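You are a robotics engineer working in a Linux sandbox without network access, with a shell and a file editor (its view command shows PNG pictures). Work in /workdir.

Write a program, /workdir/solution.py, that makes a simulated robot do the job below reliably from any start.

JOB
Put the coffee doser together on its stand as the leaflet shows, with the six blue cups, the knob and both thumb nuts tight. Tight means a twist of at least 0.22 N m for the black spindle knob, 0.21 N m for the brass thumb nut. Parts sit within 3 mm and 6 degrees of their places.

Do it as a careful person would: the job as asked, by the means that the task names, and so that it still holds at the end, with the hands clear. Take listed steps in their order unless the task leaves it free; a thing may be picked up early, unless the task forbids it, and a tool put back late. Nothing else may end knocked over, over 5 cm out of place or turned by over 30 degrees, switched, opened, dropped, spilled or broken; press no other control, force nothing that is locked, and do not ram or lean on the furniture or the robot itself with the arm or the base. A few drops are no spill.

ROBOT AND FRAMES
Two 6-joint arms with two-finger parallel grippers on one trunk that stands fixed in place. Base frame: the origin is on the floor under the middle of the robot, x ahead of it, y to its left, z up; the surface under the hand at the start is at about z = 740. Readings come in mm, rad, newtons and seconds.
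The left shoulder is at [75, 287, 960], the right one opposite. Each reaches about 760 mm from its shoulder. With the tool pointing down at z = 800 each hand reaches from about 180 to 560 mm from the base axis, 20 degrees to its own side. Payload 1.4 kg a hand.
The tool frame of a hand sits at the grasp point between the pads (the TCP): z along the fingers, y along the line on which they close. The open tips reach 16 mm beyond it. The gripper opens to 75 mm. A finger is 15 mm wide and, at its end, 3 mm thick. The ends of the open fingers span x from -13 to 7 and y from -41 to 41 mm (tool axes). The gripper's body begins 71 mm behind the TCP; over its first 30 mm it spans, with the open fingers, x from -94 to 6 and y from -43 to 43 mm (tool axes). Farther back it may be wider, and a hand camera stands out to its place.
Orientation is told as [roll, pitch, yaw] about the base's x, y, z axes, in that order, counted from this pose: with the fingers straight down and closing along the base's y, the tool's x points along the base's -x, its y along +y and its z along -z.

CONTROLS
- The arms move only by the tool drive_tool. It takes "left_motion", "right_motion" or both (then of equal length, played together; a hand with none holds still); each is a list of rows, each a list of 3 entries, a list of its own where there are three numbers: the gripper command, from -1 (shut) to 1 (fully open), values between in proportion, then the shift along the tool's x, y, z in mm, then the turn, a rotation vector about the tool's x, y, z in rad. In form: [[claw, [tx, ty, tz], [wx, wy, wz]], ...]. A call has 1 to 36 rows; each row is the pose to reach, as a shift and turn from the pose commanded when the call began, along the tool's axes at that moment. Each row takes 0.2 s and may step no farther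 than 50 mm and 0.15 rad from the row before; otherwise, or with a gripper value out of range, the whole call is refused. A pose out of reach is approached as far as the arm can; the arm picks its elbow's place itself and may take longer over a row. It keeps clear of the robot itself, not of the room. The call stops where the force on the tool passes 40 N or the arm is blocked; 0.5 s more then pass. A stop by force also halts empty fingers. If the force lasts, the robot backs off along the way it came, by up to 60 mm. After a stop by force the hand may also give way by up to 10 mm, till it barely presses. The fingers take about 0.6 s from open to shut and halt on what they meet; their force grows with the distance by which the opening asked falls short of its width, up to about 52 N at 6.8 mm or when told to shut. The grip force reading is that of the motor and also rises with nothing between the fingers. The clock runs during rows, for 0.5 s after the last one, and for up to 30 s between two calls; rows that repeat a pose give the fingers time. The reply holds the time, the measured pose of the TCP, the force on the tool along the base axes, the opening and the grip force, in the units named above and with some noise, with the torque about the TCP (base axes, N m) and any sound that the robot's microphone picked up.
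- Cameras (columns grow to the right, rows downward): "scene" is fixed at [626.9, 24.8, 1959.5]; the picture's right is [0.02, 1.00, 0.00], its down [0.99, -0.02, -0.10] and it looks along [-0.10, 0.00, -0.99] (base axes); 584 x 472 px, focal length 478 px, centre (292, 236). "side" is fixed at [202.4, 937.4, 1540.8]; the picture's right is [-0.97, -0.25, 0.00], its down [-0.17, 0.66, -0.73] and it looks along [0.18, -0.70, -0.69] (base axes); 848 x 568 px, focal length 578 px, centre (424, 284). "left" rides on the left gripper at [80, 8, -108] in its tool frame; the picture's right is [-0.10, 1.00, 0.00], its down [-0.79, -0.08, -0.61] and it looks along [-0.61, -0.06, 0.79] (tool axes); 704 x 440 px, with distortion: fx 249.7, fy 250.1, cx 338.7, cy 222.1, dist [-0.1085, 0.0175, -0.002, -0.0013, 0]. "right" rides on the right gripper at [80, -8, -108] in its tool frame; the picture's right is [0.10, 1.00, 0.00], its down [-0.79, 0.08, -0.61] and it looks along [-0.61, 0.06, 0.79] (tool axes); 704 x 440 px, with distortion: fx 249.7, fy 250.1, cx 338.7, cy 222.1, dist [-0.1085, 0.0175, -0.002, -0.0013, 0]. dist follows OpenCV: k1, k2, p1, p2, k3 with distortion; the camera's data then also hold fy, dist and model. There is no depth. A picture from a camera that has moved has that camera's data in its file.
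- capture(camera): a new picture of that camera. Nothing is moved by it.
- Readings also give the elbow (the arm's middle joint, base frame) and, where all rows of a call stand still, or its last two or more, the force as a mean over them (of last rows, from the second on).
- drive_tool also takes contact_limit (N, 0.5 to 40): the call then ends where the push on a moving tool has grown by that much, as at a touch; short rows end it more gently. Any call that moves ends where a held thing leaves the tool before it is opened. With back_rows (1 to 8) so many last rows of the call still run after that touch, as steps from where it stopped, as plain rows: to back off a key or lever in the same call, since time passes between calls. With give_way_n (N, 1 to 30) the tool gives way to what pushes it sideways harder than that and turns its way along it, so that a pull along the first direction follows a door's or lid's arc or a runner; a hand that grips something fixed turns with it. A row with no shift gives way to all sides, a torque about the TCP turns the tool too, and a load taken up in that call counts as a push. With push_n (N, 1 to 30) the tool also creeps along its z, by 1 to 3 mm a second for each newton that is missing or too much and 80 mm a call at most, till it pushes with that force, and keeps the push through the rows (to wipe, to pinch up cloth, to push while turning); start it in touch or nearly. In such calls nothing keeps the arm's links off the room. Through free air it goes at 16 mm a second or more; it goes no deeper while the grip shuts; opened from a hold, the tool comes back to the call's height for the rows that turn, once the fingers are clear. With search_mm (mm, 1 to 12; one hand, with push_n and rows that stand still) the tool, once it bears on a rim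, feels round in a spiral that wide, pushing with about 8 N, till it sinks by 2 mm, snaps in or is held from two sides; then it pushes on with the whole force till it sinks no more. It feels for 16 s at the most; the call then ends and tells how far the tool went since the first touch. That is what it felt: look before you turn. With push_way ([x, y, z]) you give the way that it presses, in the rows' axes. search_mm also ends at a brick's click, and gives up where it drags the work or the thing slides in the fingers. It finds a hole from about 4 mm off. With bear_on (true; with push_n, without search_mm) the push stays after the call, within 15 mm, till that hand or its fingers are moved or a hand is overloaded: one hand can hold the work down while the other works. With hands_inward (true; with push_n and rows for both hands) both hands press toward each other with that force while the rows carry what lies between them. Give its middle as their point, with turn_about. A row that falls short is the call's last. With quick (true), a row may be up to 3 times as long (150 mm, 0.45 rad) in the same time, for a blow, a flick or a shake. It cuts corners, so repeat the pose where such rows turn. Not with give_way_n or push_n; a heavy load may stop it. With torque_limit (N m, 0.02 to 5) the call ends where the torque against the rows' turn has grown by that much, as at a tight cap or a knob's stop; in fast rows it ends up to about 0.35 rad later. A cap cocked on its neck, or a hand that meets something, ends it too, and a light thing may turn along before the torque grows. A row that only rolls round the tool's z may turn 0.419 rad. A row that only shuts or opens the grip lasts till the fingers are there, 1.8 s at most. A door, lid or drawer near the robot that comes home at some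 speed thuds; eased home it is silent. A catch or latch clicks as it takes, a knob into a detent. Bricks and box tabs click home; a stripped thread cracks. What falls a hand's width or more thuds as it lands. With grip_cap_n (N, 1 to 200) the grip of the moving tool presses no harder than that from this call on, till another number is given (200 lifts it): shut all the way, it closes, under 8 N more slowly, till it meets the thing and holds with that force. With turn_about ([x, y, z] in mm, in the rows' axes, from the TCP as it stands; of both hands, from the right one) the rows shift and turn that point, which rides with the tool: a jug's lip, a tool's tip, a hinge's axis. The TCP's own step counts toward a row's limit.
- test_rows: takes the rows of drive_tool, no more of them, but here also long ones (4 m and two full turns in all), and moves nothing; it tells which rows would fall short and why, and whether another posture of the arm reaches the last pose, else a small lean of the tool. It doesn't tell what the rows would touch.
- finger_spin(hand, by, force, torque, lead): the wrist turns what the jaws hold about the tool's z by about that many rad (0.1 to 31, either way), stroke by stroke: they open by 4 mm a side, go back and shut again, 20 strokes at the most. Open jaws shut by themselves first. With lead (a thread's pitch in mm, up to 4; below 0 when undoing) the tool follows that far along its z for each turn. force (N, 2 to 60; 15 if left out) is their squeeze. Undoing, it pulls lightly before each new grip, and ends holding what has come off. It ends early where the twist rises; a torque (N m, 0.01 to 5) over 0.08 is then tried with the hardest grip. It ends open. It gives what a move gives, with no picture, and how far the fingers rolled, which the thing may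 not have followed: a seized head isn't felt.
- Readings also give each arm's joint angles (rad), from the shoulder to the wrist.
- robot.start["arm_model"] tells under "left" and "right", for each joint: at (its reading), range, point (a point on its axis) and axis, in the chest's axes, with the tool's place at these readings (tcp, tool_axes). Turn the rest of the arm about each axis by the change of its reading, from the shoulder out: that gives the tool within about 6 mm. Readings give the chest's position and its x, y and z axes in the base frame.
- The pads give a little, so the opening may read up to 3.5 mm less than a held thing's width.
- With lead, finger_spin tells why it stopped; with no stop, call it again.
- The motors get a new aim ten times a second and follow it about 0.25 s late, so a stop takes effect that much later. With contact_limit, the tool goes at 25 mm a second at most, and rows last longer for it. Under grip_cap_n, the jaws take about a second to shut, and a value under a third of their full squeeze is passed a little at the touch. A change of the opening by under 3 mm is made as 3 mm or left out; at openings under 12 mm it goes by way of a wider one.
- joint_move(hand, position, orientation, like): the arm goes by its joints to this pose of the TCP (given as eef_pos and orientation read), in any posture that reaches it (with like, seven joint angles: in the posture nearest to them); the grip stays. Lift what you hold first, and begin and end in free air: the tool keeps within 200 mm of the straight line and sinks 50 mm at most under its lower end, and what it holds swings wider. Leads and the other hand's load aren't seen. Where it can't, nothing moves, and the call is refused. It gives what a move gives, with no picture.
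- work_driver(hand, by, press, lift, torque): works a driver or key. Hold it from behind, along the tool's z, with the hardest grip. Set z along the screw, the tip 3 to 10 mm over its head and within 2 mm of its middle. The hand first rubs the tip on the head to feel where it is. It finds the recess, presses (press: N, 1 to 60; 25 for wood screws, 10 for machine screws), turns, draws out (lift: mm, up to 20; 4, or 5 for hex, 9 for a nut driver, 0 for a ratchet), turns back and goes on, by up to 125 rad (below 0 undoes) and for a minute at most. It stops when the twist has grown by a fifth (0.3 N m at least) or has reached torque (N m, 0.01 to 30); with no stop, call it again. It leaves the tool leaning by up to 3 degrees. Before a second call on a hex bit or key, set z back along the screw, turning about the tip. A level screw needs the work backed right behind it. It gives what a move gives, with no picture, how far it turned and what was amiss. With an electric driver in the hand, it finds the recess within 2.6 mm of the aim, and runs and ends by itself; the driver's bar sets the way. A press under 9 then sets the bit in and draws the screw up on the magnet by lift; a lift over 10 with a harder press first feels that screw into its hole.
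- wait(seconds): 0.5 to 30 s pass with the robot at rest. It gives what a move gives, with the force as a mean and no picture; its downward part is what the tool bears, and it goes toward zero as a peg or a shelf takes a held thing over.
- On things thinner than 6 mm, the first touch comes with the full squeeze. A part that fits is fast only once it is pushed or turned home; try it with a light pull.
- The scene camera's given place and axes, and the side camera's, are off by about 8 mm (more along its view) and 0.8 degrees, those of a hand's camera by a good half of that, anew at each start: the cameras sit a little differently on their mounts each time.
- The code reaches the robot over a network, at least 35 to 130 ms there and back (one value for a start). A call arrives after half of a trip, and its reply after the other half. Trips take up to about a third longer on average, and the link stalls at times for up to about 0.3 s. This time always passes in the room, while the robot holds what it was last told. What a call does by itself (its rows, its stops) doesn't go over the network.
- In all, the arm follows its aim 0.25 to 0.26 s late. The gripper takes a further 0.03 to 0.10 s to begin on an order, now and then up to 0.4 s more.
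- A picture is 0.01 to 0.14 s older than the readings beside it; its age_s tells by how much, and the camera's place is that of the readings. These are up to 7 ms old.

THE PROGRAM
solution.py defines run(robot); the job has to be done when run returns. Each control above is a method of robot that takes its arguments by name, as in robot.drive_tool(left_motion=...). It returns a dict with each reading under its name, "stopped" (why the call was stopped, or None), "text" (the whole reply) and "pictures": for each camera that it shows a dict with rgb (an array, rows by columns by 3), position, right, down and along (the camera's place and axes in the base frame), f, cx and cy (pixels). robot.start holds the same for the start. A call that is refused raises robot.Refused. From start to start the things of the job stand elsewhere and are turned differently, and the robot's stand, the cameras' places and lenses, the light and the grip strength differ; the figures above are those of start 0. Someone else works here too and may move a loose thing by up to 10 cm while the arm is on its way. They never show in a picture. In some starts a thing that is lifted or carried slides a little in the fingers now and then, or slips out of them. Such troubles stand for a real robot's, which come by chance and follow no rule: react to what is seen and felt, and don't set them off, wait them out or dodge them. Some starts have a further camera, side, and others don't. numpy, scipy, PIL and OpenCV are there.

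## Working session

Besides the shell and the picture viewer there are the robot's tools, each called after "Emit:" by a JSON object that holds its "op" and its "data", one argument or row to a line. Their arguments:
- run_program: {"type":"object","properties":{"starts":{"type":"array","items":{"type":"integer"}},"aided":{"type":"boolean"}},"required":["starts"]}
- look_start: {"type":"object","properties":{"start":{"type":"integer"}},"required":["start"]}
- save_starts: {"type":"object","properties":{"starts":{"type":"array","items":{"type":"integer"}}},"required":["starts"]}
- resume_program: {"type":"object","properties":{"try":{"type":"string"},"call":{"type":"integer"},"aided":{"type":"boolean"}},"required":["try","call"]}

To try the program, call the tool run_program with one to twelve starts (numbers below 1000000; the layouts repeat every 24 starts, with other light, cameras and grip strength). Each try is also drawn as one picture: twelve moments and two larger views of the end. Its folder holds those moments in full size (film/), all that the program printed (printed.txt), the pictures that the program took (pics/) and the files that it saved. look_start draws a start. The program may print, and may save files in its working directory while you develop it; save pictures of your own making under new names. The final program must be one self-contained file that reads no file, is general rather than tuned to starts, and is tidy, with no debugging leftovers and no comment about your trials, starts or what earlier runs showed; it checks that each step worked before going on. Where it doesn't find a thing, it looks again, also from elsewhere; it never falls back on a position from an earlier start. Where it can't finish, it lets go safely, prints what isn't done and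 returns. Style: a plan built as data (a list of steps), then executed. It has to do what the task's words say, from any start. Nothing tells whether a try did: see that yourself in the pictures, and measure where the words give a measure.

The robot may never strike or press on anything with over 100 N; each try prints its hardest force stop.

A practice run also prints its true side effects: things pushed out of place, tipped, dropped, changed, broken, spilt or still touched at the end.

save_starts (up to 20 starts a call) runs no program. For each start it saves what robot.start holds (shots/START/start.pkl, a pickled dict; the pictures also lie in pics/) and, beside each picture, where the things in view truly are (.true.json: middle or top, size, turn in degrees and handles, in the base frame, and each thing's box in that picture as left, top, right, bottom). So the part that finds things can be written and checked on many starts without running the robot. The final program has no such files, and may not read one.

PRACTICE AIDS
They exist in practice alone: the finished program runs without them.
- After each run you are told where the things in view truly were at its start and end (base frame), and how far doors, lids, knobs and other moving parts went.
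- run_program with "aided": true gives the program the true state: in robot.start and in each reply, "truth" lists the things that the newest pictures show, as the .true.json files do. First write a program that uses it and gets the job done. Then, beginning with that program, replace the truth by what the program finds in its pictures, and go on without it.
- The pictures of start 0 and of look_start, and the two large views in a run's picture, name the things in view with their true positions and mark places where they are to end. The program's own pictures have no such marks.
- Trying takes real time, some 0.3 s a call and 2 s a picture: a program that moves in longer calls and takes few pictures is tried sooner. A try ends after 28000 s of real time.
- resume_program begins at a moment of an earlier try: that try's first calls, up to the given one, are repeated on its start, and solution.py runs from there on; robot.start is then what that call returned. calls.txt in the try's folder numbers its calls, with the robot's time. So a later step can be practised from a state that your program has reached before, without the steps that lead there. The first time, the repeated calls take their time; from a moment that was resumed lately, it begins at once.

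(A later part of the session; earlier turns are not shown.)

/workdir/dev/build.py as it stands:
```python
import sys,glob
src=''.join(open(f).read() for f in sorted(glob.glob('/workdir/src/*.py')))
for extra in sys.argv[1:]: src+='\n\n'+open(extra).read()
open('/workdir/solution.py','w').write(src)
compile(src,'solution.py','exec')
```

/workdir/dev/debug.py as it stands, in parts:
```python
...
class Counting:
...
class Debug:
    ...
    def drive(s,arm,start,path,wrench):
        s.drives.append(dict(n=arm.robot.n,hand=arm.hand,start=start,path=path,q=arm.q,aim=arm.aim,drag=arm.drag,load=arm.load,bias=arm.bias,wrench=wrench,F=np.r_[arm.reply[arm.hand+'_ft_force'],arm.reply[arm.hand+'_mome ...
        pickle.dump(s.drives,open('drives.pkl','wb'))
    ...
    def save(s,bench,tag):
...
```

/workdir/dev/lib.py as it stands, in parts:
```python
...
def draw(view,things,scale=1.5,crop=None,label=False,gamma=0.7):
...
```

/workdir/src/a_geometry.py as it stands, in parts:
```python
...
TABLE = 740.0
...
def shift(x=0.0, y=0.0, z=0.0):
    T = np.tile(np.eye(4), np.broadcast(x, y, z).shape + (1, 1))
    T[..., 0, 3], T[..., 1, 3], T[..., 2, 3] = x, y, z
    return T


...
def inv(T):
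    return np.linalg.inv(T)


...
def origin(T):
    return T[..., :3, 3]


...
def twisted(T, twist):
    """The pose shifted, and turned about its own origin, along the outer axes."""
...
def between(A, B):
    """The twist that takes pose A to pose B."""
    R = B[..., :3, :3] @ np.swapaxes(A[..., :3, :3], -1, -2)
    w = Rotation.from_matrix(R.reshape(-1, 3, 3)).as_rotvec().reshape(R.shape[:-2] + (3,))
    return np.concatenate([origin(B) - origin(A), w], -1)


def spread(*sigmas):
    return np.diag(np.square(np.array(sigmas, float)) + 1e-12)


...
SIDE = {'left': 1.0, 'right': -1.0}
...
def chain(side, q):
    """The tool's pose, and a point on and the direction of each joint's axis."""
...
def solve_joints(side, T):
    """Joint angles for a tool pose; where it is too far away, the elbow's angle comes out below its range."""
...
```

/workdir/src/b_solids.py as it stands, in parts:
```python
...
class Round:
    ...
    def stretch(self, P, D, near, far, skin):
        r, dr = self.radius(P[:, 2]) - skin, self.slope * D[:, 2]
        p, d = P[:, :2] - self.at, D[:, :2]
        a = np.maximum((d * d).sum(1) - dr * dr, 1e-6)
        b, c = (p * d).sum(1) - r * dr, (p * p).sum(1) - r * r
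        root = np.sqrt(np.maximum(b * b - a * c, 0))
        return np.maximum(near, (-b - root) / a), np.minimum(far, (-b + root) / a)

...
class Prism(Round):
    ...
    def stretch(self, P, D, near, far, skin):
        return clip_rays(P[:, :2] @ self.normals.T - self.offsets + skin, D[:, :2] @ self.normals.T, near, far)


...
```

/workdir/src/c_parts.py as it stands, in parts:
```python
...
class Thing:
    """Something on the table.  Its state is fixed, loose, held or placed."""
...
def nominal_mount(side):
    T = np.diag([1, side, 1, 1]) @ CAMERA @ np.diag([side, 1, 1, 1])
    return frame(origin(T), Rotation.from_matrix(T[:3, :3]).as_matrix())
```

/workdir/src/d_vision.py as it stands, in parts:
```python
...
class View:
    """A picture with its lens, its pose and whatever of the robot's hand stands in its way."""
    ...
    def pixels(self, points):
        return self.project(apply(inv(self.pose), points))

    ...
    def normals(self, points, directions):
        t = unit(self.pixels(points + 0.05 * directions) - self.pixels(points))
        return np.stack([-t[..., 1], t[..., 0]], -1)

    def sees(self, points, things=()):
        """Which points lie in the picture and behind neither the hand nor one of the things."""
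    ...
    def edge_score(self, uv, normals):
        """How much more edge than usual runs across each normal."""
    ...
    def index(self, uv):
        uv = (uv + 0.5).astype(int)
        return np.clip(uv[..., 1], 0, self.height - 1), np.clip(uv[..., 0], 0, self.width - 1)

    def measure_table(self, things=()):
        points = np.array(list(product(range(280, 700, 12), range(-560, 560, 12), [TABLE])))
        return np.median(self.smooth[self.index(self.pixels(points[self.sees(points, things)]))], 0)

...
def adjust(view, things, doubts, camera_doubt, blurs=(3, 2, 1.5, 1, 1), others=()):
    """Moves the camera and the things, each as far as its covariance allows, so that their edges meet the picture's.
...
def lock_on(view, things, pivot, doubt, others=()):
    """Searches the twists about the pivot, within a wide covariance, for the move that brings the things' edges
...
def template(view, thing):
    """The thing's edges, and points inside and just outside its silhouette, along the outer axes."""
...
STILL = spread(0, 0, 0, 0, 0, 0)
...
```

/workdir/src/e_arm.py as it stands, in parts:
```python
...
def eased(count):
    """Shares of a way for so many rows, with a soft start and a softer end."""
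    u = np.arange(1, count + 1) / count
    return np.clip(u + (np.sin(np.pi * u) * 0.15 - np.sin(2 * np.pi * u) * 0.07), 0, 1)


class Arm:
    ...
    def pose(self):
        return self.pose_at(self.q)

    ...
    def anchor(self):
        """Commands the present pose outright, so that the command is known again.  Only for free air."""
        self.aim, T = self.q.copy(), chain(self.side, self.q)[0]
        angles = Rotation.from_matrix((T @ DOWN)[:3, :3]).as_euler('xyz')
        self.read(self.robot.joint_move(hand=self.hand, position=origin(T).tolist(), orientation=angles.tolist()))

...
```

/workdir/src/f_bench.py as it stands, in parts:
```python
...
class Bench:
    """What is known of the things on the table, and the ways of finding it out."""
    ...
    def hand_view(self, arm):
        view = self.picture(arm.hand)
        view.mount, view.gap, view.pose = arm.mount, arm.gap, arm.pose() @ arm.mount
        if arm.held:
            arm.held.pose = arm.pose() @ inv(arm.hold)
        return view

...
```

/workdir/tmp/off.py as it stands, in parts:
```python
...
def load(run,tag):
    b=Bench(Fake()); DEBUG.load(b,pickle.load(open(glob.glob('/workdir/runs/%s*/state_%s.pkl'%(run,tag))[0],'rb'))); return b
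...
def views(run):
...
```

Emit:
{"op": "resume_program", "data": {
  "try": "019_start66",
  "call": 23,
  "aided": true
}}

```text
start 66: the program ran to its end; ended at 102 s after 21 calls; force stops 0; side effects: none; picture: runs/020_start66/film.png
truly, at the start (base frame, mm): white wear plate middle [631.0, 321.0, 751.0], turned -72.0 degrees; cup rotor middle [427.0, 256.0, 758.0], turned -83.0 degrees; blue dosing cup middle [420.0, -406.0, 762.0], turned 170.0 degrees; blue dosing cup middle [487.0, -319.0, 762.0], turned -3.0 degrees; blue dosing cup middle [372.0, -21.0, 762.0], turned -111.0 degrees; blue dosing cup middle [570.0, -407.0, 762.0], turned -73.0 degrees; blue dosing cup middle [349.0, -286.0, 762.0], turned -142.0 degrees; blue dosing cup middle [412.0, -118.0, 762.0], turned 15.0 degrees; gold top disc middle [529.0, 462.0, 752.0], turned -99.0 degrees; black spacer middle [403.0, 128.0, 762.0], turned -152.0 degrees; black spacer middle [441.0, 74.0, 762.0], turned -117.0 degrees; hopper bridge middle [588.0, -125.0, 746.0], turned 1.0 degrees; clear hopper middle [628.0, -235.0, 788.0], turned -90.0 degrees; hopper lid middle [784.0, -313.0, 755.0], turned -62.0 degrees; black spindle knob middle [702.0, 78.0, 751.0], turned 84.0 degrees; brass thumb nut middle [310.0, -21.0, 747.0], turned 166.0 degrees
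truly, at the end (base frame, mm): white wear plate middle [631.0, 321.0, 751.0], turned -72.0 degrees; cup rotor middle [427.0, 256.0, 758.0], turned -83.0 degrees; blue dosing cup middle [420.0, -406.0, 762.0], turned 170.0 degrees; blue dosing cup middle [487.0, -319.0, 762.0], turned -3.0 degrees; blue dosing cup middle [372.0, -21.0, 762.0], turned -111.0 degrees; blue dosing cup middle [570.0, -407.0, 762.0], turned -73.0 degrees; blue dosing cup middle [349.0, -286.0, 762.0], turned -142.0 degrees; blue dosing cup middle [412.0, -118.0, 762.0], turned 15.0 degrees; gold top disc middle [529.0, 462.0, 752.0], turned -99.0 degrees; black spacer middle [403.0, 128.0, 762.0], turned -152.0 degrees; black spacer middle [441.0, 74.0, 762.0], turned -117.0 degrees; hopper bridge middle [588.0, -125.0, 746.0], turned 1.0 degrees; clear hopper middle [628.0, -235.0, 788.0], turned -90.0 degrees; hopper lid middle [784.0, -313.0, 755.0], turned -62.0 degrees; black spindle knob middle [702.0, 78.0, 751.0], turned 84.0 degrees; brass thumb nut middle [310.0, -21.0, 747.0], turned 166.0 degrees
[ 45.  75.  74. 143. 157.  -0.] lag [ -0.1  -3.5 -13.9   7.4  -4.5  -5. ] d [ -15.4  -13.6   -8.6  -21.8 -105.4   28.3] 0.62 [ 4.2 -0.1 -3.1] [1.3, 0.0, 0.2]
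[ 36.  86.  60. 146. 143. -27.] lag [-5.7  8.6  2.7 -4.4 -8.1 -9.3] d [ -18.4   -9.7   -8.2  -12.4 -106.5   30.7] 0.63 [ 4.2 -0.2 -2.8] [1.1, -1.1, 2.0]
[ 28.  97.  49. 143. 129. -55.] lag [-6.7 -5.  19.1 -7.8 -9.2 -4.4] d [ -24.1   -6.1   -7.9   -3.2 -103.9   32.8] 0.62 [ 4.1 -1.1 -2.7] [3.9, -1.5, 2.4]
[ 20. 110.  38. 143. 115. -82.] lag [ -5.  -37.8  30.2 -23.1  -6.2  -2.7] d [ -26.4   -3.6    3.5   -2.7 -151.    31.9] 0.6 [ 3.7 -2.3 -2.1] [6.2, -1.0, 0.4]
[ 26.  87.  76. 111. 126. -61.] lag [  6.4  17.6 -14.7  28.1   6.9   6.5] d [-79.4  16.3 -30.9  72.9   1.   49.6] 0.35 [ 4.4 -3.5 -2.4] [-8.6, 2.9, -3.0]
[ 33.  76. 108.  88. 137. -41.] lag [  4.1 -15.9 -26.1  -5.5   2.6   6. ] d [-84.8  67.4   4.6  80.4  27.  166.2] 0.15 [ 4.3 -2.4 -1.9] [-2.6, 1.5, -3.2]
[ 39.  62. 135.  62. 146. -21.] lag [  7.1 -16.1   8.1  -9.    9.9   8.3] d [-39.   96.1  40.6  96.7 -31.4 140.8] 0.16 [ 4.5 -2.1 -1.7] [4.2, -1.8, -0.2]
[ 45.  48. 167.  35. 157.   0.] lag [  7.4 -13.5   7.3 -10.8   8.3   5.6] d [-75.4  89.7  71.2 116.   30.  185.8] 0.14 [ 4.5 -1.1 -1.4] [3.3, -0.5, 0.7]
[ 45.  62. 120.  90. 158.  -0.] lag [  3.9  10.6 -10.6   9.1   1.3   3.1] d [-91.5  53.1  90.9 196.6  44.6 208.3] 0.16 [ 4.1 -0.7 -2. ] [-2.8, 1.8, -0.1]
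[ 45.  76.  70. 146. 157.   0.] lag [-5.9  7.4 13.  -1.5 -5.4  4. ] d [-70.1  36.8  94.1 189.5  17.9 219.4] 0.16 [ 4.7  0.5 -3.1] [0.0, -0.8, 0.6]
```

```bash
cd /workdir && ls runs/020_start66/pics | grep left.png; cat > tmp/x5.py <<'E'
exec(open('/workdir/tmp/off.py').read())
L=[l for l in pickle.load(open('/workdir/runs/019_start66/looks.pkl','rb')) if l['n']==23][0]
th=[Thing(n,p) for n,p,s in L['things'] if n not in('spindle','platform','leaflet','hopper','holder')]
fs=sorted(glob.glob('runs/020_start66/pics/*left.png'))[-10:]
ims=[]
for f in fs:
    j=json.load(open(f[:-4]+'.json')); v=View({**j,'rgb':np.array(Image.open(f).convert('RGB'))}); v.mount=L['mount']; v.gap=75
    read=v.pose@inv(nominal_mount(1))@L['mount']; v.pose=twisted(read,[-20,-8,-8,-.012,-.105,.03]); ims.append(draw(v,th,1))
    for k in range(3):
        v.pose=inv(lock_on(v,th,v.pose,spread(*[20/(1+k)]*3,*[.05/(1+k)]*3)))@v.pose
    sup=adjust(v,th,{},spread(5,5,5,.02,.02,.02))[0]
    print(f[-14:],j.get('age_s'),between(read,v.pose)*[1,1,1,1e3,1e3,1e3],np.round(list(sup.values()),1)[:6])
Image.fromarray(np.vstack([np.hstack(ims[2:4]),np.hstack(ims[4:6])])).save('tmp/a.png')
E
python3 tmp/x5.py
```

```text
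032_left.png
035_left.png
038_left.png
040_left.png
043_left.png
045_left.png
048_left.png
050_left.png
053_left.png
055_left.png
058_left.png
s/035_left.png 0.021 [ -15.93  -12.85   -8.17  -22.04 -106.01   29.89] [0.6 0.8 0.7 0.8 0.7 0.7]
s/038_left.png 0.052 [ -18.96   -9.82   -8.06  -11.82 -106.94   30.41] [0.6 0.7 0.7 0.6 0.7 0.7]
s/040_left.png 0.022 [ -24.55   -6.38   -7.45   -2.85 -105.09   31.68] [0.6 0.8 0.7 0.7 0.7 0.7]
s/043_left.png 0.053 [ -26.65   -3.52    3.66   -2.91 -151.55   31.62] [0.6 0.7 0.7 0.7 0.7 0.6]
s/045_left.png 0.026 [-56.36   5.95 -46.83  49.84  80.24  35.92] [0.6 0.8 0.7 0.7 0.7 0.6]
s/048_left.png 0.05 [-20.94  -5.56  -8.39   0.17 -69.47  36.76] [0.6 0.8 0.7 0.6 0.6 0.7]
s/050_left.png 0.047 [ -12.85  -10.11   -0.24  -23.43 -100.18   37.97] [0.6 0.8 0.7 0.8 0.6 0.6]
s/053_left.png 0.024 [-12.05 -11.56   0.24 -34.35 -99.26  37.4 ] [0.6 0.7 0.7 0.7 0.6 0.6]
s/055_left.png 0.028 [ -13.39  -11.72   -4.26  -29.54 -104.46   36.31] [0.6 0.7 0.7 0.6 0.6 0.6]
s/058_left.png 0.038 [ -16.27  -12.45   -8.29  -24.4  -106.15   28.56] [0.6 0.8 0.7 0.8 0.7 0.7]
```

View /workdir/tmp/a.png

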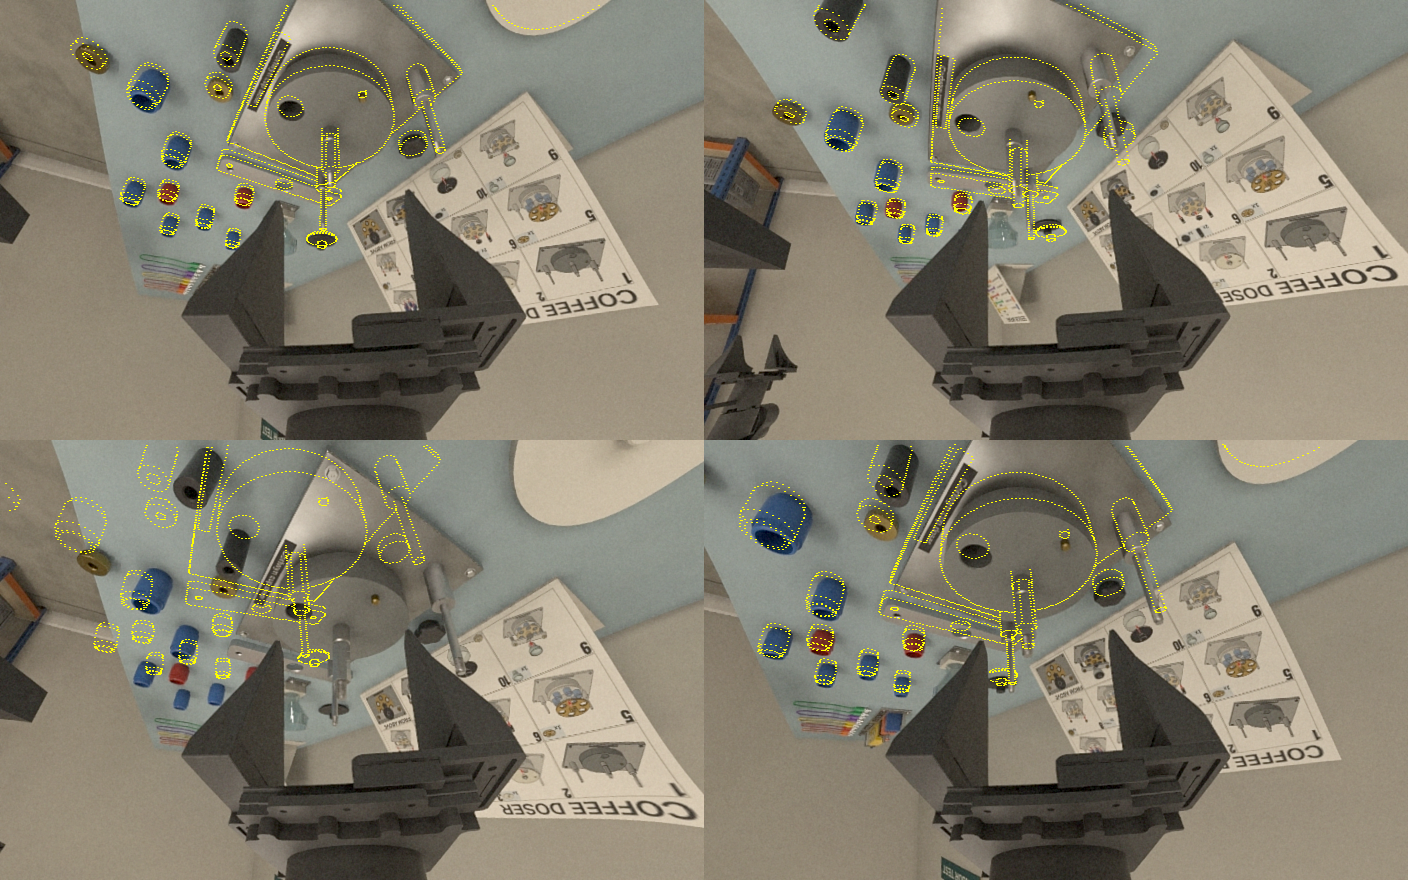

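```bash
cd /workdir && cat > tmp/e9.py <<'E'
def run(robot):
    bench=Bench(Counting(robot)); arm=bench.arms[0]
    L=[l for l in pickle.load(open('/workdir/runs/019_start66/looks.pkl','rb')) if l['n']==23][0]
    th=[Thing(n,p) for n,p,s in L['things'] if n not in('spindle','platform','leaflet','hopper','holder')]
    arm.mount=L['mount']; arm.anchor()
    A=np.array([0.45,0.76,0.72,1.45,1.57,0]);B=np.array([0.2,1.05,0.41,1.42,1.15,-0.82]);C=np.array([.45,.48,1.67,.34,1.57,0])
    E=np.array([.45,1.0,.38,1.0,1.57,0]);F=np.array([.45,.8,.8,.75,1.57,0])
    for name,q,n in [('B',B,3),('B>',(3*B+C)/4,3),('F',F,1),('E',E,2),('F',F,2),('A',A,1),('B>',(3*B+C)/4,1)]:
        try: arm.drive(arm.q+(q-arm.q)*eased(6)[:,None])
        except Trouble as e: print(e)
        for i in range(n):
            if i: arm.read(bench.robot.wait(seconds=0.5))
            v=bench.hand_view(arm); read=v.pose; v.pose=twisted(read,[-20,-8,-8,-.012,-.105,.03])
            for k in range(3):
                v.pose=inv(lock_on(v,th,v.pose,spread(*[20/(1+k)]*3,*[.07/(1+k)]*3)))@v.pose
            sup=adjust(v,th,{},spread(5,5,5,.02,.02,.02))[0]
            print(name,(np.delete(arm.reply['left_joint angles'],2)*100).round(),'lag',(arm.aim-arm.q)*1e3,'d',between(read,v.pose)*[1,1,1,1e3,1e3,1e3],round(sup[th[0]],2),arm.reply['left_ft_force'],arm.reply['left_elbow'])
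E
python3 dev/build.py dev/debug.py tmp/e9.py
```

```text
(no output)
```

Emit:
{"op": "resume_program", "data": {
  "try": "019_start66",
  "call": 23,
  "aided": true
}}

```text
start 66: the program ran to its end; ended at 105 s after 27 calls; force stops 0; side effects: none; picture: runs/021_start66/film.png
truly, at the start (base frame, mm): white wear plate middle [631.0, 321.0, 751.0], turned -72.0 degrees; cup rotor middle [427.0, 256.0, 758.0], turned -83.0 degrees; blue dosing cup middle [420.0, -406.0, 762.0], turned 170.0 degrees; blue dosing cup middle [487.0, -319.0, 762.0], turned -3.0 degrees; blue dosing cup middle [372.0, -21.0, 762.0], turned -111.0 degrees; blue dosing cup middle [570.0, -407.0, 762.0], turned -73.0 degrees; blue dosing cup middle [349.0, -286.0, 762.0], turned -142.0 degrees; blue dosing cup middle [412.0, -118.0, 762.0], turned 15.0 degrees; gold top disc middle [529.0, 462.0, 752.0], turned -99.0 degrees; black spacer middle [403.0, 128.0, 762.0], turned -152.0 degrees; black spacer middle [441.0, 74.0, 762.0], turned -117.0 degrees; hopper bridge middle [588.0, -125.0, 746.0], turned 1.0 degrees; clear hopper middle [628.0, -235.0, 788.0], turned -90.0 degrees; hopper lid middle [784.0, -313.0, 755.0], turned -62.0 degrees; black spindle knob middle [702.0, 78.0, 751.0], turned 84.0 degrees; brass thumb nut middle [310.0, -21.0, 747.0], turned 166.0 degrees
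truly, at the end (base frame, mm): white wear plate middle [631.0, 321.0, 751.0], turned -72.0 degrees; cup rotor middle [427.0, 256.0, 758.0], turned -83.0 degrees; blue dosing cup middle [420.0, -406.0, 762.0], turned 170.0 degrees; blue dosing cup middle [487.0, -319.0, 762.0], turned -3.0 degrees; blue dosing cup middle [372.0, -21.0, 762.0], turned -111.0 degrees; blue dosing cup middle [570.0, -407.0, 762.0], turned -73.0 degrees; blue dosing cup middle [349.0, -286.0, 762.0], turned -142.0 degrees; blue dosing cup middle [412.0, -118.0, 762.0], turned 15.0 degrees; gold top disc middle [529.0, 462.0, 752.0], turned -99.0 degrees; black spacer middle [403.0, 128.0, 762.0], turned -152.0 degrees; black spacer middle [441.0, 74.0, 762.0], turned -117.0 degrees; hopper bridge middle [588.0, -125.0, 746.0], turned 1.0 degrees; clear hopper middle [628.0, -235.0, 788.0], turned -90.0 degrees; hopper lid middle [784.0, -313.0, 755.0], turned -62.0 degrees; black spindle knob middle [702.0, 78.0, 751.0], turned 84.0 degrees; brass thumb nut middle [310.0, -21.0, 747.0], turned 166.0 degrees
B [ 20. 112.  34. 147. 115. -82.] lag [ -5.3 -61.   65.  -53.9  -7.3  -7. ] d [   0.9   -8.3   49.1  -42.7 -319.    31.4] 0.61 [5.9, -2.0, -1.1] [312.9, 249.9, 1073.8]
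B [ 20. 111.  34. 145. 115. -82.] lag [ -5.  -46.7  63.2 -39.8  -7.3  -7. ] d [ -23.1   -3.8   11.3  -12.3 -191.9   31. ] 0.59 [4.8, -1.0, -0.8] [312.1, 250.0, 1077.2]
B [ 20. 111.  35. 145. 115. -82.] lag [ -4.8 -46.6  56.  -38.3  -7.4  -7. ] d [-40.5  -0.2 -11.2   9.6 -98.9  29.6] 0.6 [4.6, -1.0, -0.4] [312.1, 250.0, 1077.2]
B> [ 26.  86.  76. 112. 126. -61.] lag [  8.   26.8 -21.9  24.9   8.    5. ] d [-70.8   9.5 -43.7  68.5  67.9  37.1] 0.45 [-10.4, 2.8, -4.0] [273.1, 242.0, 1132.0]
B> [ 26.  87.  76. 113. 126. -61.] lag [  7.7  17.5 -22.1  12.9   8.    5. ] d [-35.3  -2.1 -23.9  29.1  -4.8  32.9] 0.61 [-9.8, 2.2, -3.1] [273.8, 242.0, 1130.1]
B> [ 26.  87.  75. 113. 126. -61.] lag [  7.7  17.9 -14.8  13.    8.1   5. ] d [ -17.1   -7.3   -1.    -1.9 -104.1   33.9] 0.62 [-8.9, 2.3, -2.7] [273.8, 242.0, 1130.1]
F [ 45.  80.  82.  76. 157.   0.] lag [  7.9 -17.4 -10.5  -7.7   9.6   6.4] d [ -15.2  -12.6   -1.3  -34.9 -102.2   33.1] 0.57 [2.8, -0.3, -1.0] [248.9, 207.9, 1142.8]
E [ 45. 105.  36. 104. 158.   0.] lag [  5.6 -39.4   8.4 -31.7   4.6   6.2] d [ -24.2  -31.8   -6.4  102.6 -110.   -27.9] 0.31 [5.9, -2.3, 0.4] [284.1, 191.1, 1091.0]
E [ 45. 103.  36. 103. 158.   0.] lag [  5.4 -21.2   8.7 -13.5   4.7   6.2] d [ -24.1   -9.1    0.   -48.2 -132.3   34.6] 0.58 [5.0, -2.5, 1.1] [282.0, 192.2, 1095.0]
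F [ 45.  75.  83.  72. 157.   0.] lag [ -2.4  25.3 -17.5  24.5  -6.1   4.1] d [-46.4   3.9 -52.6  45.   61.6  33.2] 0.57 [-9.3, 4.8, -3.9] [240.9, 213.0, 1152.0]
F [ 45.  76.  83.  73. 157.   0.] lag [ -2.4  15.5 -18.5   9.5  -6.1   4.1] d [-22.2  -9.3 -11.9 -18.3 -64.1  34.2] 0.63 [-8.8, 4.3, -4.3] [243.0, 211.9, 1150.9]
A [ 44.  76.  71. 146. 158.  -0.] lag [ -4.5 -13.8  -5.9   6.2  -0.1   3.9] d [ -15.3  -12.7   -8.9  -19.8 -106.    27.9] 0.63 [0.2, -1.4, -0.2] [241.9, 213.1, 1150.9]
B> [ 26.  92.  71. 117. 125. -61.] lag [ -8.1   1.3  22.9 -24.4  -8.5  -9.6] d [ -17.5   -7.1   -1.6   -2.9 -101.8   34.6] 0.62 [-1.4, 0.3, 0.4] [281.8, 241.1, 1120.0]
```

```bash
cd /workdir && tail -28 runs/021_start66/calls.txt | tr '\n' ';'; cat > tmp/x6.py <<'E'
exec(open('/workdir/tmp/off.py').read())
for q in ([0.45,0.76,0.71,1.46,1.57,0],[.2,1.11,.35,1.45,1.15,-.82],[.26,.87,.76,1.13,1.26,-.61],[.45,.8,.82,.76,1.57,0],[.45,1.03,.36,1.03,1.57,0],[.45,.48,1.67,.34,1.57,0]):
    q=np.array(q); T=chain(1,q)[0]; print(q,(solve_joints(1,twisted(T,[0,0,0,-.025,-.103,.032]))-q).round(3))
# tool error in several frames, for all runs
for s in (49,50,51,55,56,61,62,67,70):
  for h in 'rl':
    o=[]
    for v,th in views('019_start%d'%s):
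        if v.L['hand'][0]!=h or v.L['q'][2]<0.6: continue
        side=SIDE[v.L['hand']]; read=chain(side,v.L['q'])[0]; d=between(read,v.pose@inv(v.mount)); o.append(np.r_[d[:3],d[3:]*1e3,read[:3,:3].T@d[3:]*1e3])
    o=np.array(o); print(s,h,len(o),'pos',o[:,:3].mean(0).round(),o[:,:3].std(0).round(1),'base',o[:,3:6].mean(0).round(),o[:,3:6].std(0).round(),'tool',o[:,6:].std(0).round())
E
python3 tmp/x6.py
```

```text
23 70.6 s capture;24 71.3 s joint_move;25 74.1 s drive_tool;26 74.1 s capture;27 76.2 s wait;28 76.2 s capture;29 78.3 s wait;30 78.3 s capture;31 81.5 s drive_tool;32 81.5 s capture;33 83.5 s wait;34 83.6 s capture;35 85.6 s wait;36 85.6 s capture;37 88.9 s drive_tool;38 89.0 s capture;39 91.9 s drive_tool;40 92.0 s capture;41 93.9 s wait;42 93.9 s capture;43 96.8 s drive_tool;44 96.8 s capture;45 98.7 s wait;46 98.7 s capture;47 101.8 s drive_tool;48 101.8 s capture;49 105.2 s drive_tool;50 105.2 s capture;[0.45 0.76 0.71 1.46 1.57 0.  ] [ 0.01 -0.16  0.28 -0.22  0.03  0.03]
[ 0.2   1.11  0.35  1.45  1.15 -0.82] [-0.   -0.28  0.55 -0.39  0.01  0.04]
[ 0.26  0.87  0.76  1.13  1.26 -0.61] [ 0.   -0.16  0.31 -0.27  0.02  0.03]
[0.45 0.8  0.82 0.76 1.57 0.  ] [ 0.01 -0.13  0.28 -0.25  0.05  0.01]
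[0.45 1.03 0.36 1.03 1.57 0.  ] [ 0.01 -0.25  0.52 -0.37  0.05  0.01]
[0.45 0.48 1.67 0.34 1.57 0.  ] [ 0.01 -0.06  0.14 -0.19  0.05  0.02]
49 r 4 pos [-14. -30.  -5.] [0.7 1.4 2.4] base [-19.  45.  10.] [10.  2.  4.] tool [29. 19.  5.]
49 l 7 pos [-15. -21.   0.] [0.8 0.6 1.5] base [ 44. -18. -10.] [ 3.  7. 12.] tool [10. 28.  2.]
50 r 4 pos [29. -3. -1.] [2.1 1.7 1.5] base [-20.  11. -32.] [4. 9. 3.] tool [13. 14.  5.]
50 l 7 pos [28. -1.  0.] [0.8 0.7 0.8] base [-36.   6.  34.] [ 7.  7. 11.] tool [ 8. 13.  2.]
51 r 4 pos [14.  9.  2.] [2.  1.7 1.9] base [  7.   1. -16.] [ 6. 11.  4.] tool [7. 9. 3.]
51 l 7 pos [13.  4.  2.] [0.8 1.6 1.3] base [ 24. -36. -16.] [9. 3. 9.] tool [21. 19.  5.]
55 r 4 pos [  6. -19.  -6.] [1.6 1.5 3.1] base [-50.  34.  32.] [10.  7.  2.] tool [36. 16.  4.]
55 l 7 pos [ 3. -5. -4.] [0.6 2.7 2.5] base [ 25.  28. -25.] [13.  5.  4.] tool [23. 14. 11.]
56 r 7 pos [17.  2.  1.] [0.8 2.9 2.3] base [ 37. -20. -57.] [13.  8.  8.] tool [24.  9.  9.]
56 l 7 pos [21. -8.  2.] [2.9 1.9 2.5] base [-26. -41. -23.] [ 7. 10.  4.] tool [31. 13.  9.]
61 r 5 pos [-24.  -0.   2.] [1.3 1.5 1.6] base [ 11. -29. -18.] [7. 5. 1.] tool [17. 11.  2.]
61 l 5 pos [-16.   2.   2.] [8.2 4.  7.1] base [ 9. 47. 29.] [20. 23.  9.] tool [33. 24.  6.]
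62 r 2 pos [10.  2.  0.] [2.2 0.2 0.9] base [-4. 12. 12.] [4. 6. 5.] tool [5. 7. 2.]
62 l 7 pos [8. 4. 0.] [1.8 0.8 0.7] base [ 13.  -6. -61.] [17. 13.  3.] tool [4. 8. 3.]
67 r 7 pos [12.  5. -2.] [1.3 0.7 1.6] base [6. 4. 3.] [1. 4. 5.] tool [6. 6. 3.]
67 l 7 pos [14.  4.  1.] [1.1 1.  0.6] base [ 22. -27. -40.] [12.  9.  7.] tool [12. 10.  3.]
70 r 2 pos [16. -2. -7.] [0.5 0.3 4.5] base [-64.  28.  37.] [4. 0. 2.] tool [5. 2. 2.]
70 l 7 pos [8. 7. 3.] [0.7 2.6 2. ] base [-40. -35.  36.] [6. 5. 9.] tool [26. 17.  9.]
```

Emit:
{"op": "save_starts", "data": {
  "starts": [24,25,26,27,28,29,30,31,32,33,34,35,36,37,38,39,40,41,42,43]
}}

```text
shots/24: start.pkl, pics/000_scene.true.json, pics/000_right.true.json, pics/000_left.true.json, pics/000_side.true.json
shots/25: start.pkl, pics/000_scene.true.json, pics/000_right.true.json, pics/000_left.true.json, pics/000_side.true.json
shots/26: start.pkl, pics/000_scene.true.json, pics/000_right.true.json, pics/000_left.true.json, pics/000_side.true.json
shots/27: start.pkl, pics/000_scene.true.json, pics/000_right.true.json, pics/000_left.true.json, pics/000_side.true.json
shots/28: start.pkl, pics/000_scene.true.json, pics/000_right.true.json, pics/000_left.true.json, pics/000_side.true.json
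shots/29: start.pkl, pics/000_scene.true.json, pics/000_right.true.json, pics/000_left.true.json, pics/000_side.true.json
shots/30: start.pkl, pics/000_scene.true.json, pics/000_right.true.json, pics/000_left.true.json, pics/000_side.true.json
shots/31: start.pkl, pics/000_scene.true.json, pics/000_right.true.json, pics/000_left.true.json, pics/000_side.true.json
shots/32: start.pkl, pics/000_scene.true.json, pics/000_right.true.json, pics/000_left.true.json, pics/000_side.true.json
shots/33: start.pkl, pics/000_scene.true.json, pics/000_right.true.json, pics/000_left.true.json, pics/000_side.true.json
shots/34: start.pkl, pics/000_scene.true.json, pics/000_right.true.json, pics/000_left.true.json, pics/000_side.true.json
shots/35: start.pkl, pics/000_scene.true.json, pics/000_right.true.json, pics/000_left.true.json, pics/000_side.true.json
shots/36: start.pkl, pics/000_scene.true.json, pics/000_right.true.json, pics/000_left.true.json, pics/000_side.true.json
shots/37: start.pkl, pics/000_scene.true.json, pics/000_right.true.json, pics/000_left.true.json, pics/000_side.true.json
shots/38: start.pkl, pics/000_scene.true.json, pics/000_right.true.json, pics/000_left.true.json, pics/000_side.true.json
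shots/39: start.pkl, pics/000_scene.true.json, pics/000_right.true.json, pics/000_left.true.json, pics/000_side.true.json
shots/40: start.pkl, pics/000_scene.true.json, pics/000_right.true.json, pics/000_left.true.json, pics/000_side.true.json
shots/41: start.pkl, pics/000_scene.true.json, pics/000_right.true.json, pics/000_left.true.json, pics/000_side.true.json
shots/42: start.pkl, pics/000_scene.true.json, pics/000_right.true.json, pics/000_left.true.json, pics/000_side.true.json
shots/43: start.pkl, pics/000_scene.true.json, pics/000_right.true.json, pics/000_left.true.json, pics/000_side.true.json
```

```bash
cd /workdir
ls shots | wc -l
```

```text
44
```

```bash
cd /workdir && cat > tmp/scn.py <<'E'
exec(open('/workdir/tmp/off.py').read())
import io,contextlib
LAY=pickle.load(open('/workdir/tmp/layouts.pkl','rb'))
def scenes(parked=True,shots=True):
    if parked:
      for d in sorted(glob.glob('/workdir/runs/019_*')+glob.glob('/workdir/runs/0[3-9]?_*')):
        s=int(d.split('start')[1]); f=sorted(glob.glob(d+'/pics/*_scene.png'))
        if len(f)<2: continue
        f=f[1]; j=json.load(open(f[:-4]+'.json')); v=View({**j,'rgb':np.array(Image.open(f).convert('RGB'))}); v.table_colour=v.measure_table(); yield s,v
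    if shots:
      for s in range(44):
        v=View(pickle.load(open(f'/workdir/shots/{s}/start.pkl','rb'))['pictures']['scene']); v.table_colour=v.measure_table(); yield s,v
def aligned(s,v):
    th=[Thing(n,p) for n,p in LAY[s%24]]
    use=[t for t in th if t.name not in('leaflet','holder','hopper')]
    piv=shift(500,0,740)
    for k in range(2): v.pose=inv(lock_on(v,use,piv,spread(15/(1+k),15/(1+k),10,.005,.005,.012)))@v.pose
    adjust(v,use,{},spread(10,10,10,.01,.01,.01))
    return th
E
cat > tmp/h4.py <<'E'
exec(open('/workdir/tmp/scn.py').read())
for s,v in scenes():
    th=aligned(s,v); h=[t for t in th if t.name=='hopper'][0]
    e,d,inner,outer=template(v,h); oth=[t for t in th if t is not h]
    L=np.log(v.smooth+6)
    def col(P):
        eye=origin(v.pose); G=eye+(P-eye)*((TABLE+1-eye[2])/(P[:,2]-eye[2]))[:,None]; ok=v.sees(G,oth); return np.median(L[v.index(v.pixels(P[ok]))],0),ok.mean()
    (a,sa),(b,sb)=col(inner),col(outer)
    print(s,int(h.pose[2,3]-740),'in-out',a-b,'out-table',b-np.log(v.table_colour+6),round(sa,1),'table',v.table_colour.round(),'edge %.2f'%v.edge_score(v.pixels(e),v.normals(e,d)).mean(),'sup %.2f'%adjust(v,[h],{},STILL,(1,))[0].get(h,0))
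E
python3 tmp/h4.py 2>&1 | grep -v Warn | head -60
```

```text
49 0 in-out [-0.21 -0.16 -0.18] out-table [-0.08 -0.08 -0.08] 1.0 table [ 86. 103. 110.] edge 0.56 sup 0.54
50 0 in-out [-0.23 -0.19 -0.19] out-table [-0.03 -0.03 -0.03] 1.0 table [ 91. 101. 101.] edge 0.66 sup 0.52
51 0 in-out [-0.22 -0.18 -0.2 ] out-table [-0.    0.01  0.  ] 1.0 table [102. 116. 122.] edge 0.71 sup 0.53
54 0 in-out [-0.28 -0.26 -0.26] out-table [0.01 0.03 0.03] 1.0 table [ 96. 106. 105.] edge 1.27 sup 0.80
55 0 in-out [-0.32 -0.27 -0.27] out-table [0.1  0.1  0.09] 1.0 table [125. 128. 122.] edge 1.26 sup 0.77
56 0 in-out [-0.26 -0.23 -0.22] out-table [0.03 0.05 0.03] 1.0 table [102. 107. 102.] edge 0.69 sup 0.54
60 6 in-out [-0.32 -0.26 -0.29] out-table [0.03 0.05 0.05] 0.3 table [ 95. 104. 102.] edge 0.42 sup 0.58
61 6 in-out [-0.01 -0.03 -0.08] out-table [-0.03 -0.03 -0.04] 1.0 table [ 88. 100. 104.] edge 1.05 sup 0.81
62 0 in-out [-0.23 -0.18 -0.18] out-table [-0.01 -0.01 -0.02] 1.0 table [ 98. 112. 110.] edge 1.21 sup 0.77
66 6 in-out [-0.16 -0.1  -0.11] out-table [-0.06 -0.06 -0.06] 0.5 table [ 96. 105. 101.] edge 0.44 sup 0.59
67 0 in-out [-0.14 -0.11 -0.11] out-table [-0.12 -0.12 -0.13] 1.0 table [ 88. 101. 107.] edge 0.70 sup 0.59
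70 6 in-out [-0.12 -0.13 -0.15] out-table [-0.08 -0.07 -0.07] 1.0 table [ 96. 103. 100.] edge 0.65 sup 0.56
0 0 in-out [-0.16 -0.11 -0.12] out-table [-0.05 -0.05 -0.06] 1.0 table [80. 92. 95.] edge 1.26 sup 0.78
1 0 in-out [-0.13 -0.09 -0.1 ] out-table [-0.12 -0.12 -0.12] 0.8 table [101. 117. 124.] edge 1.06 sup 0.71
2 0 in-out [-0.17 -0.14 -0.14] out-table [-0.05 -0.04 -0.05] 1.0 table [105. 124. 124.] edge 0.68 sup 0.62
3 0 in-out [-0.26 -0.21 -0.21] out-table [0.01 0.02 0.01] 1.0 table [102. 111. 107.] edge 0.81 sup 0.62
4 6 in-out [-0.18 -0.18 -0.21] out-table [0.06 0.06 0.05] 0.4 table [103. 117. 114.] edge 0.98 sup 0.78
5 6 in-out [-0.12 -0.13 -0.17] out-table [-0.03 -0.03 -0.03] 0.4 table [103. 120. 119.] edge 0.93 sup 0.77
6 0 in-out [-0.23 -0.2  -0.21] out-table [-0.02 -0.01 -0.01] 1.0 table [132. 146. 139.] edge 0.99 sup 0.77
7 0 in-out [-0.17 -0.12 -0.13] out-table [-0.08 -0.08 -0.08] 1.0 table [ 96. 106. 100.] edge 0.56 sup 0.50
8 0 in-out [-0.18 -0.14 -0.15] out-table [-0.05 -0.05 -0.06] 1.0 table [103. 113. 116.] edge 0.75 sup 0.63
9 6 in-out [-0.   -0.03 -0.07] out-table [-0.12 -0.11 -0.11] 1.0 table [ 90. 105. 103.] edge 1.06 sup 0.78
10 0 in-out [-0.13 -0.11 -0.12] out-table [-0.05 -0.03 -0.01] 1.0 table [101. 112. 108.] edge 0.50 sup 0.40
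11 0 in-out [-0.13 -0.09 -0.1 ] out-table [-0.1  -0.08 -0.09] 1.0 table [ 99. 108. 110.] edge 0.43 sup 0.53
12 6 in-out [-0.14 -0.12 -0.16] out-table [-0.09 -0.08 -0.06] 0.4 table [86. 99. 97.] edge 0.59 sup 0.69
13 6 in-out [-0.02 -0.04 -0.08] out-table [-0.06 -0.05 -0.05] 1.0 table [100. 112. 110.] edge 0.68 sup 0.70
14 0 in-out [-0.29 -0.24 -0.24] out-table [0.03 0.02 0.02] 1.0 table [105. 121. 118.] edge 1.13 sup 0.75
15 0 in-out [-0.18 -0.16 -0.16] out-table [-0.05 -0.03 -0.04] 1.0 table [79. 94. 94.] edge 0.36 sup 0.45
16 0 in-out [-0.16 -0.12 -0.12] out-table [-0.07 -0.06 -0.07] 1.0 table [ 85.  97. 100.] edge 1.06 sup 0.75
17 0 in-out [-0.29 -0.22 -0.22] out-table [0.05 0.05 0.05] 1.0 table [ 98. 111. 114.] edge 0.91 sup 0.68
18 6 in-out [-0.2  -0.15 -0.15] out-table [-0.01 -0.01 -0.01] 0.5 table [119. 131. 123.] edge 0.74 sup 0.67
19 0 in-out [-0.29 -0.27 -0.29] out-table [-0.11 -0.11 -0.1 ] 0.6 table [186. 204. 196.] edge 0.66 sup 0.62
20 0 in-out [-0.19 -0.16 -0.17] out-table [-0.06 -0.06 -0.06] 1.0 table [ 95. 103. 101.] edge 0.74 sup 0.54
21 0 in-out [-0.15 -0.11 -0.11] out-table [-0.03 -0.03 -0.04] 1.0 table [105. 119. 117.] edge 0.54 sup 0.52
22 6 in-out [-0.11 -0.11 -0.13] out-table [-0.05 -0.04 -0.04] 1.0 table [111. 124. 118.] edge 0.52 sup 0.63
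23 0 in-out [-0.24 -0.2  -0.2 ] out-table [-0.01  0.   -0.01] 1.0 table [ 96. 108. 111.] edge 0.81 sup 0.65
24 0 in-out [-0.23 -0.18 -0.18] out-table [-0.06 -0.06 -0.07] 1.0 table [76. 89. 90.] edge 0.60 sup 0.57
25 0 in-out [-0.21 -0.17 -0.17] out-table [-0.05 -0.03 -0.04] 1.0 table [90. 95. 90.] edge 1.03 sup 0.61
26 0 in-out [-0.28 -0.25 -0.25] out-table [-0.01 -0.   -0.  ] 1.0 table [117. 130. 128.] edge 1.31 sup 0.75
27 0 in-out [-0.27 -0.23 -0.24] out-table [0.03 0.04 0.04] 1.0 table [80. 90. 92.] edge 0.88 sup 0.66
28 6 in-out [-0.17 -0.13 -0.13] out-table [-0.06 -0.07 -0.09] 0.3 table [ 99. 112. 111.] edge 0.75 sup 0.74
29 6 in-out [-0.19 -0.16 -0.18] out-table [-0.04 -0.03 -0.02] 0.5 table [103. 112. 109.] edge 0.74 sup 0.67
30 0 in-out [-0.21 -0.18 -0.18] out-table [-0.06 -0.04 -0.05] 1.0 table [119. 128. 126.] edge 1.31 sup 0.83
31 0 in-out [0.15 0.31 0.35] out-table [-0.39 -0.51 -0.56] 1.0 table [121. 133. 135.] edge 0.49 sup 0.49
32 0 in-out [-0.17 -0.14 -0.15] out-table [-0.08 -0.08 -0.08] 1.0 table [100. 109. 104.] edge 0.62 sup 0.54
33 6 in-out [-0.04 -0.04 -0.06] out-table [-0.13 -0.13 -0.14] 1.0 table [ 91. 100.  95.] edge 0.57 sup 0.63
34 0 in-out [-0.21 -0.15 -0.16] out-table [0.02 0.03 0.05] 1.0 table [108. 120. 116.] edge 0.94 sup 0.65
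35 0 in-out [-0.18 -0.14 -0.15] out-table [-0.07 -0.07 -0.08] 0.8 table [ 90. 102. 107.] edge 1.06 sup 0.75
36 6 in-out [-0.19 -0.13 -0.15] out-table [-0.06 -0.06 -0.06] 0.4 table [91. 99. 97.] edge 0.33 sup 0.51
37 6 in-out [ 0.02 -0.01 -0.06] out-table [-0.09 -0.08 -0.07] 1.0 table [ 99. 112. 109.] edge 0.80 sup 0.70
38 0 in-out [-0.29 -0.23 -0.24] out-table [-0. -0. -0.] 1.0 table [87. 99. 98.] edge 0.95 sup 0.71
39 0 in-out [-0.15 -0.1  -0.13] out-table [-0.04 -0.04 -0.03] 1.0 table [87. 95. 92.] edge 0.32 sup 0.38
40 0 in-out [-0.18 -0.14 -0.16] out-table [-0.06 -0.05 -0.04] 1.0 table [120. 129. 123.] edge 0.76 sup 0.58
41 0 in-out [-0.27 -0.22 -0.21] out-table [-0.03 -0.02 -0.02] 1.0 table [118. 128. 120.] edge 1.12 sup 0.75
42 6 in-out [-0.23 -0.18 -0.18] out-table [0.03 0.03 0.02] 0.4 table [74. 89. 96.] edge 0.62 sup 0.71
43 0 in-out [-0.32 -0.29 -0.29] out-table [-0.12 -0.13 -0.13] 0.6 table [103. 112. 107.] edge 0.72 sup 0.71
```

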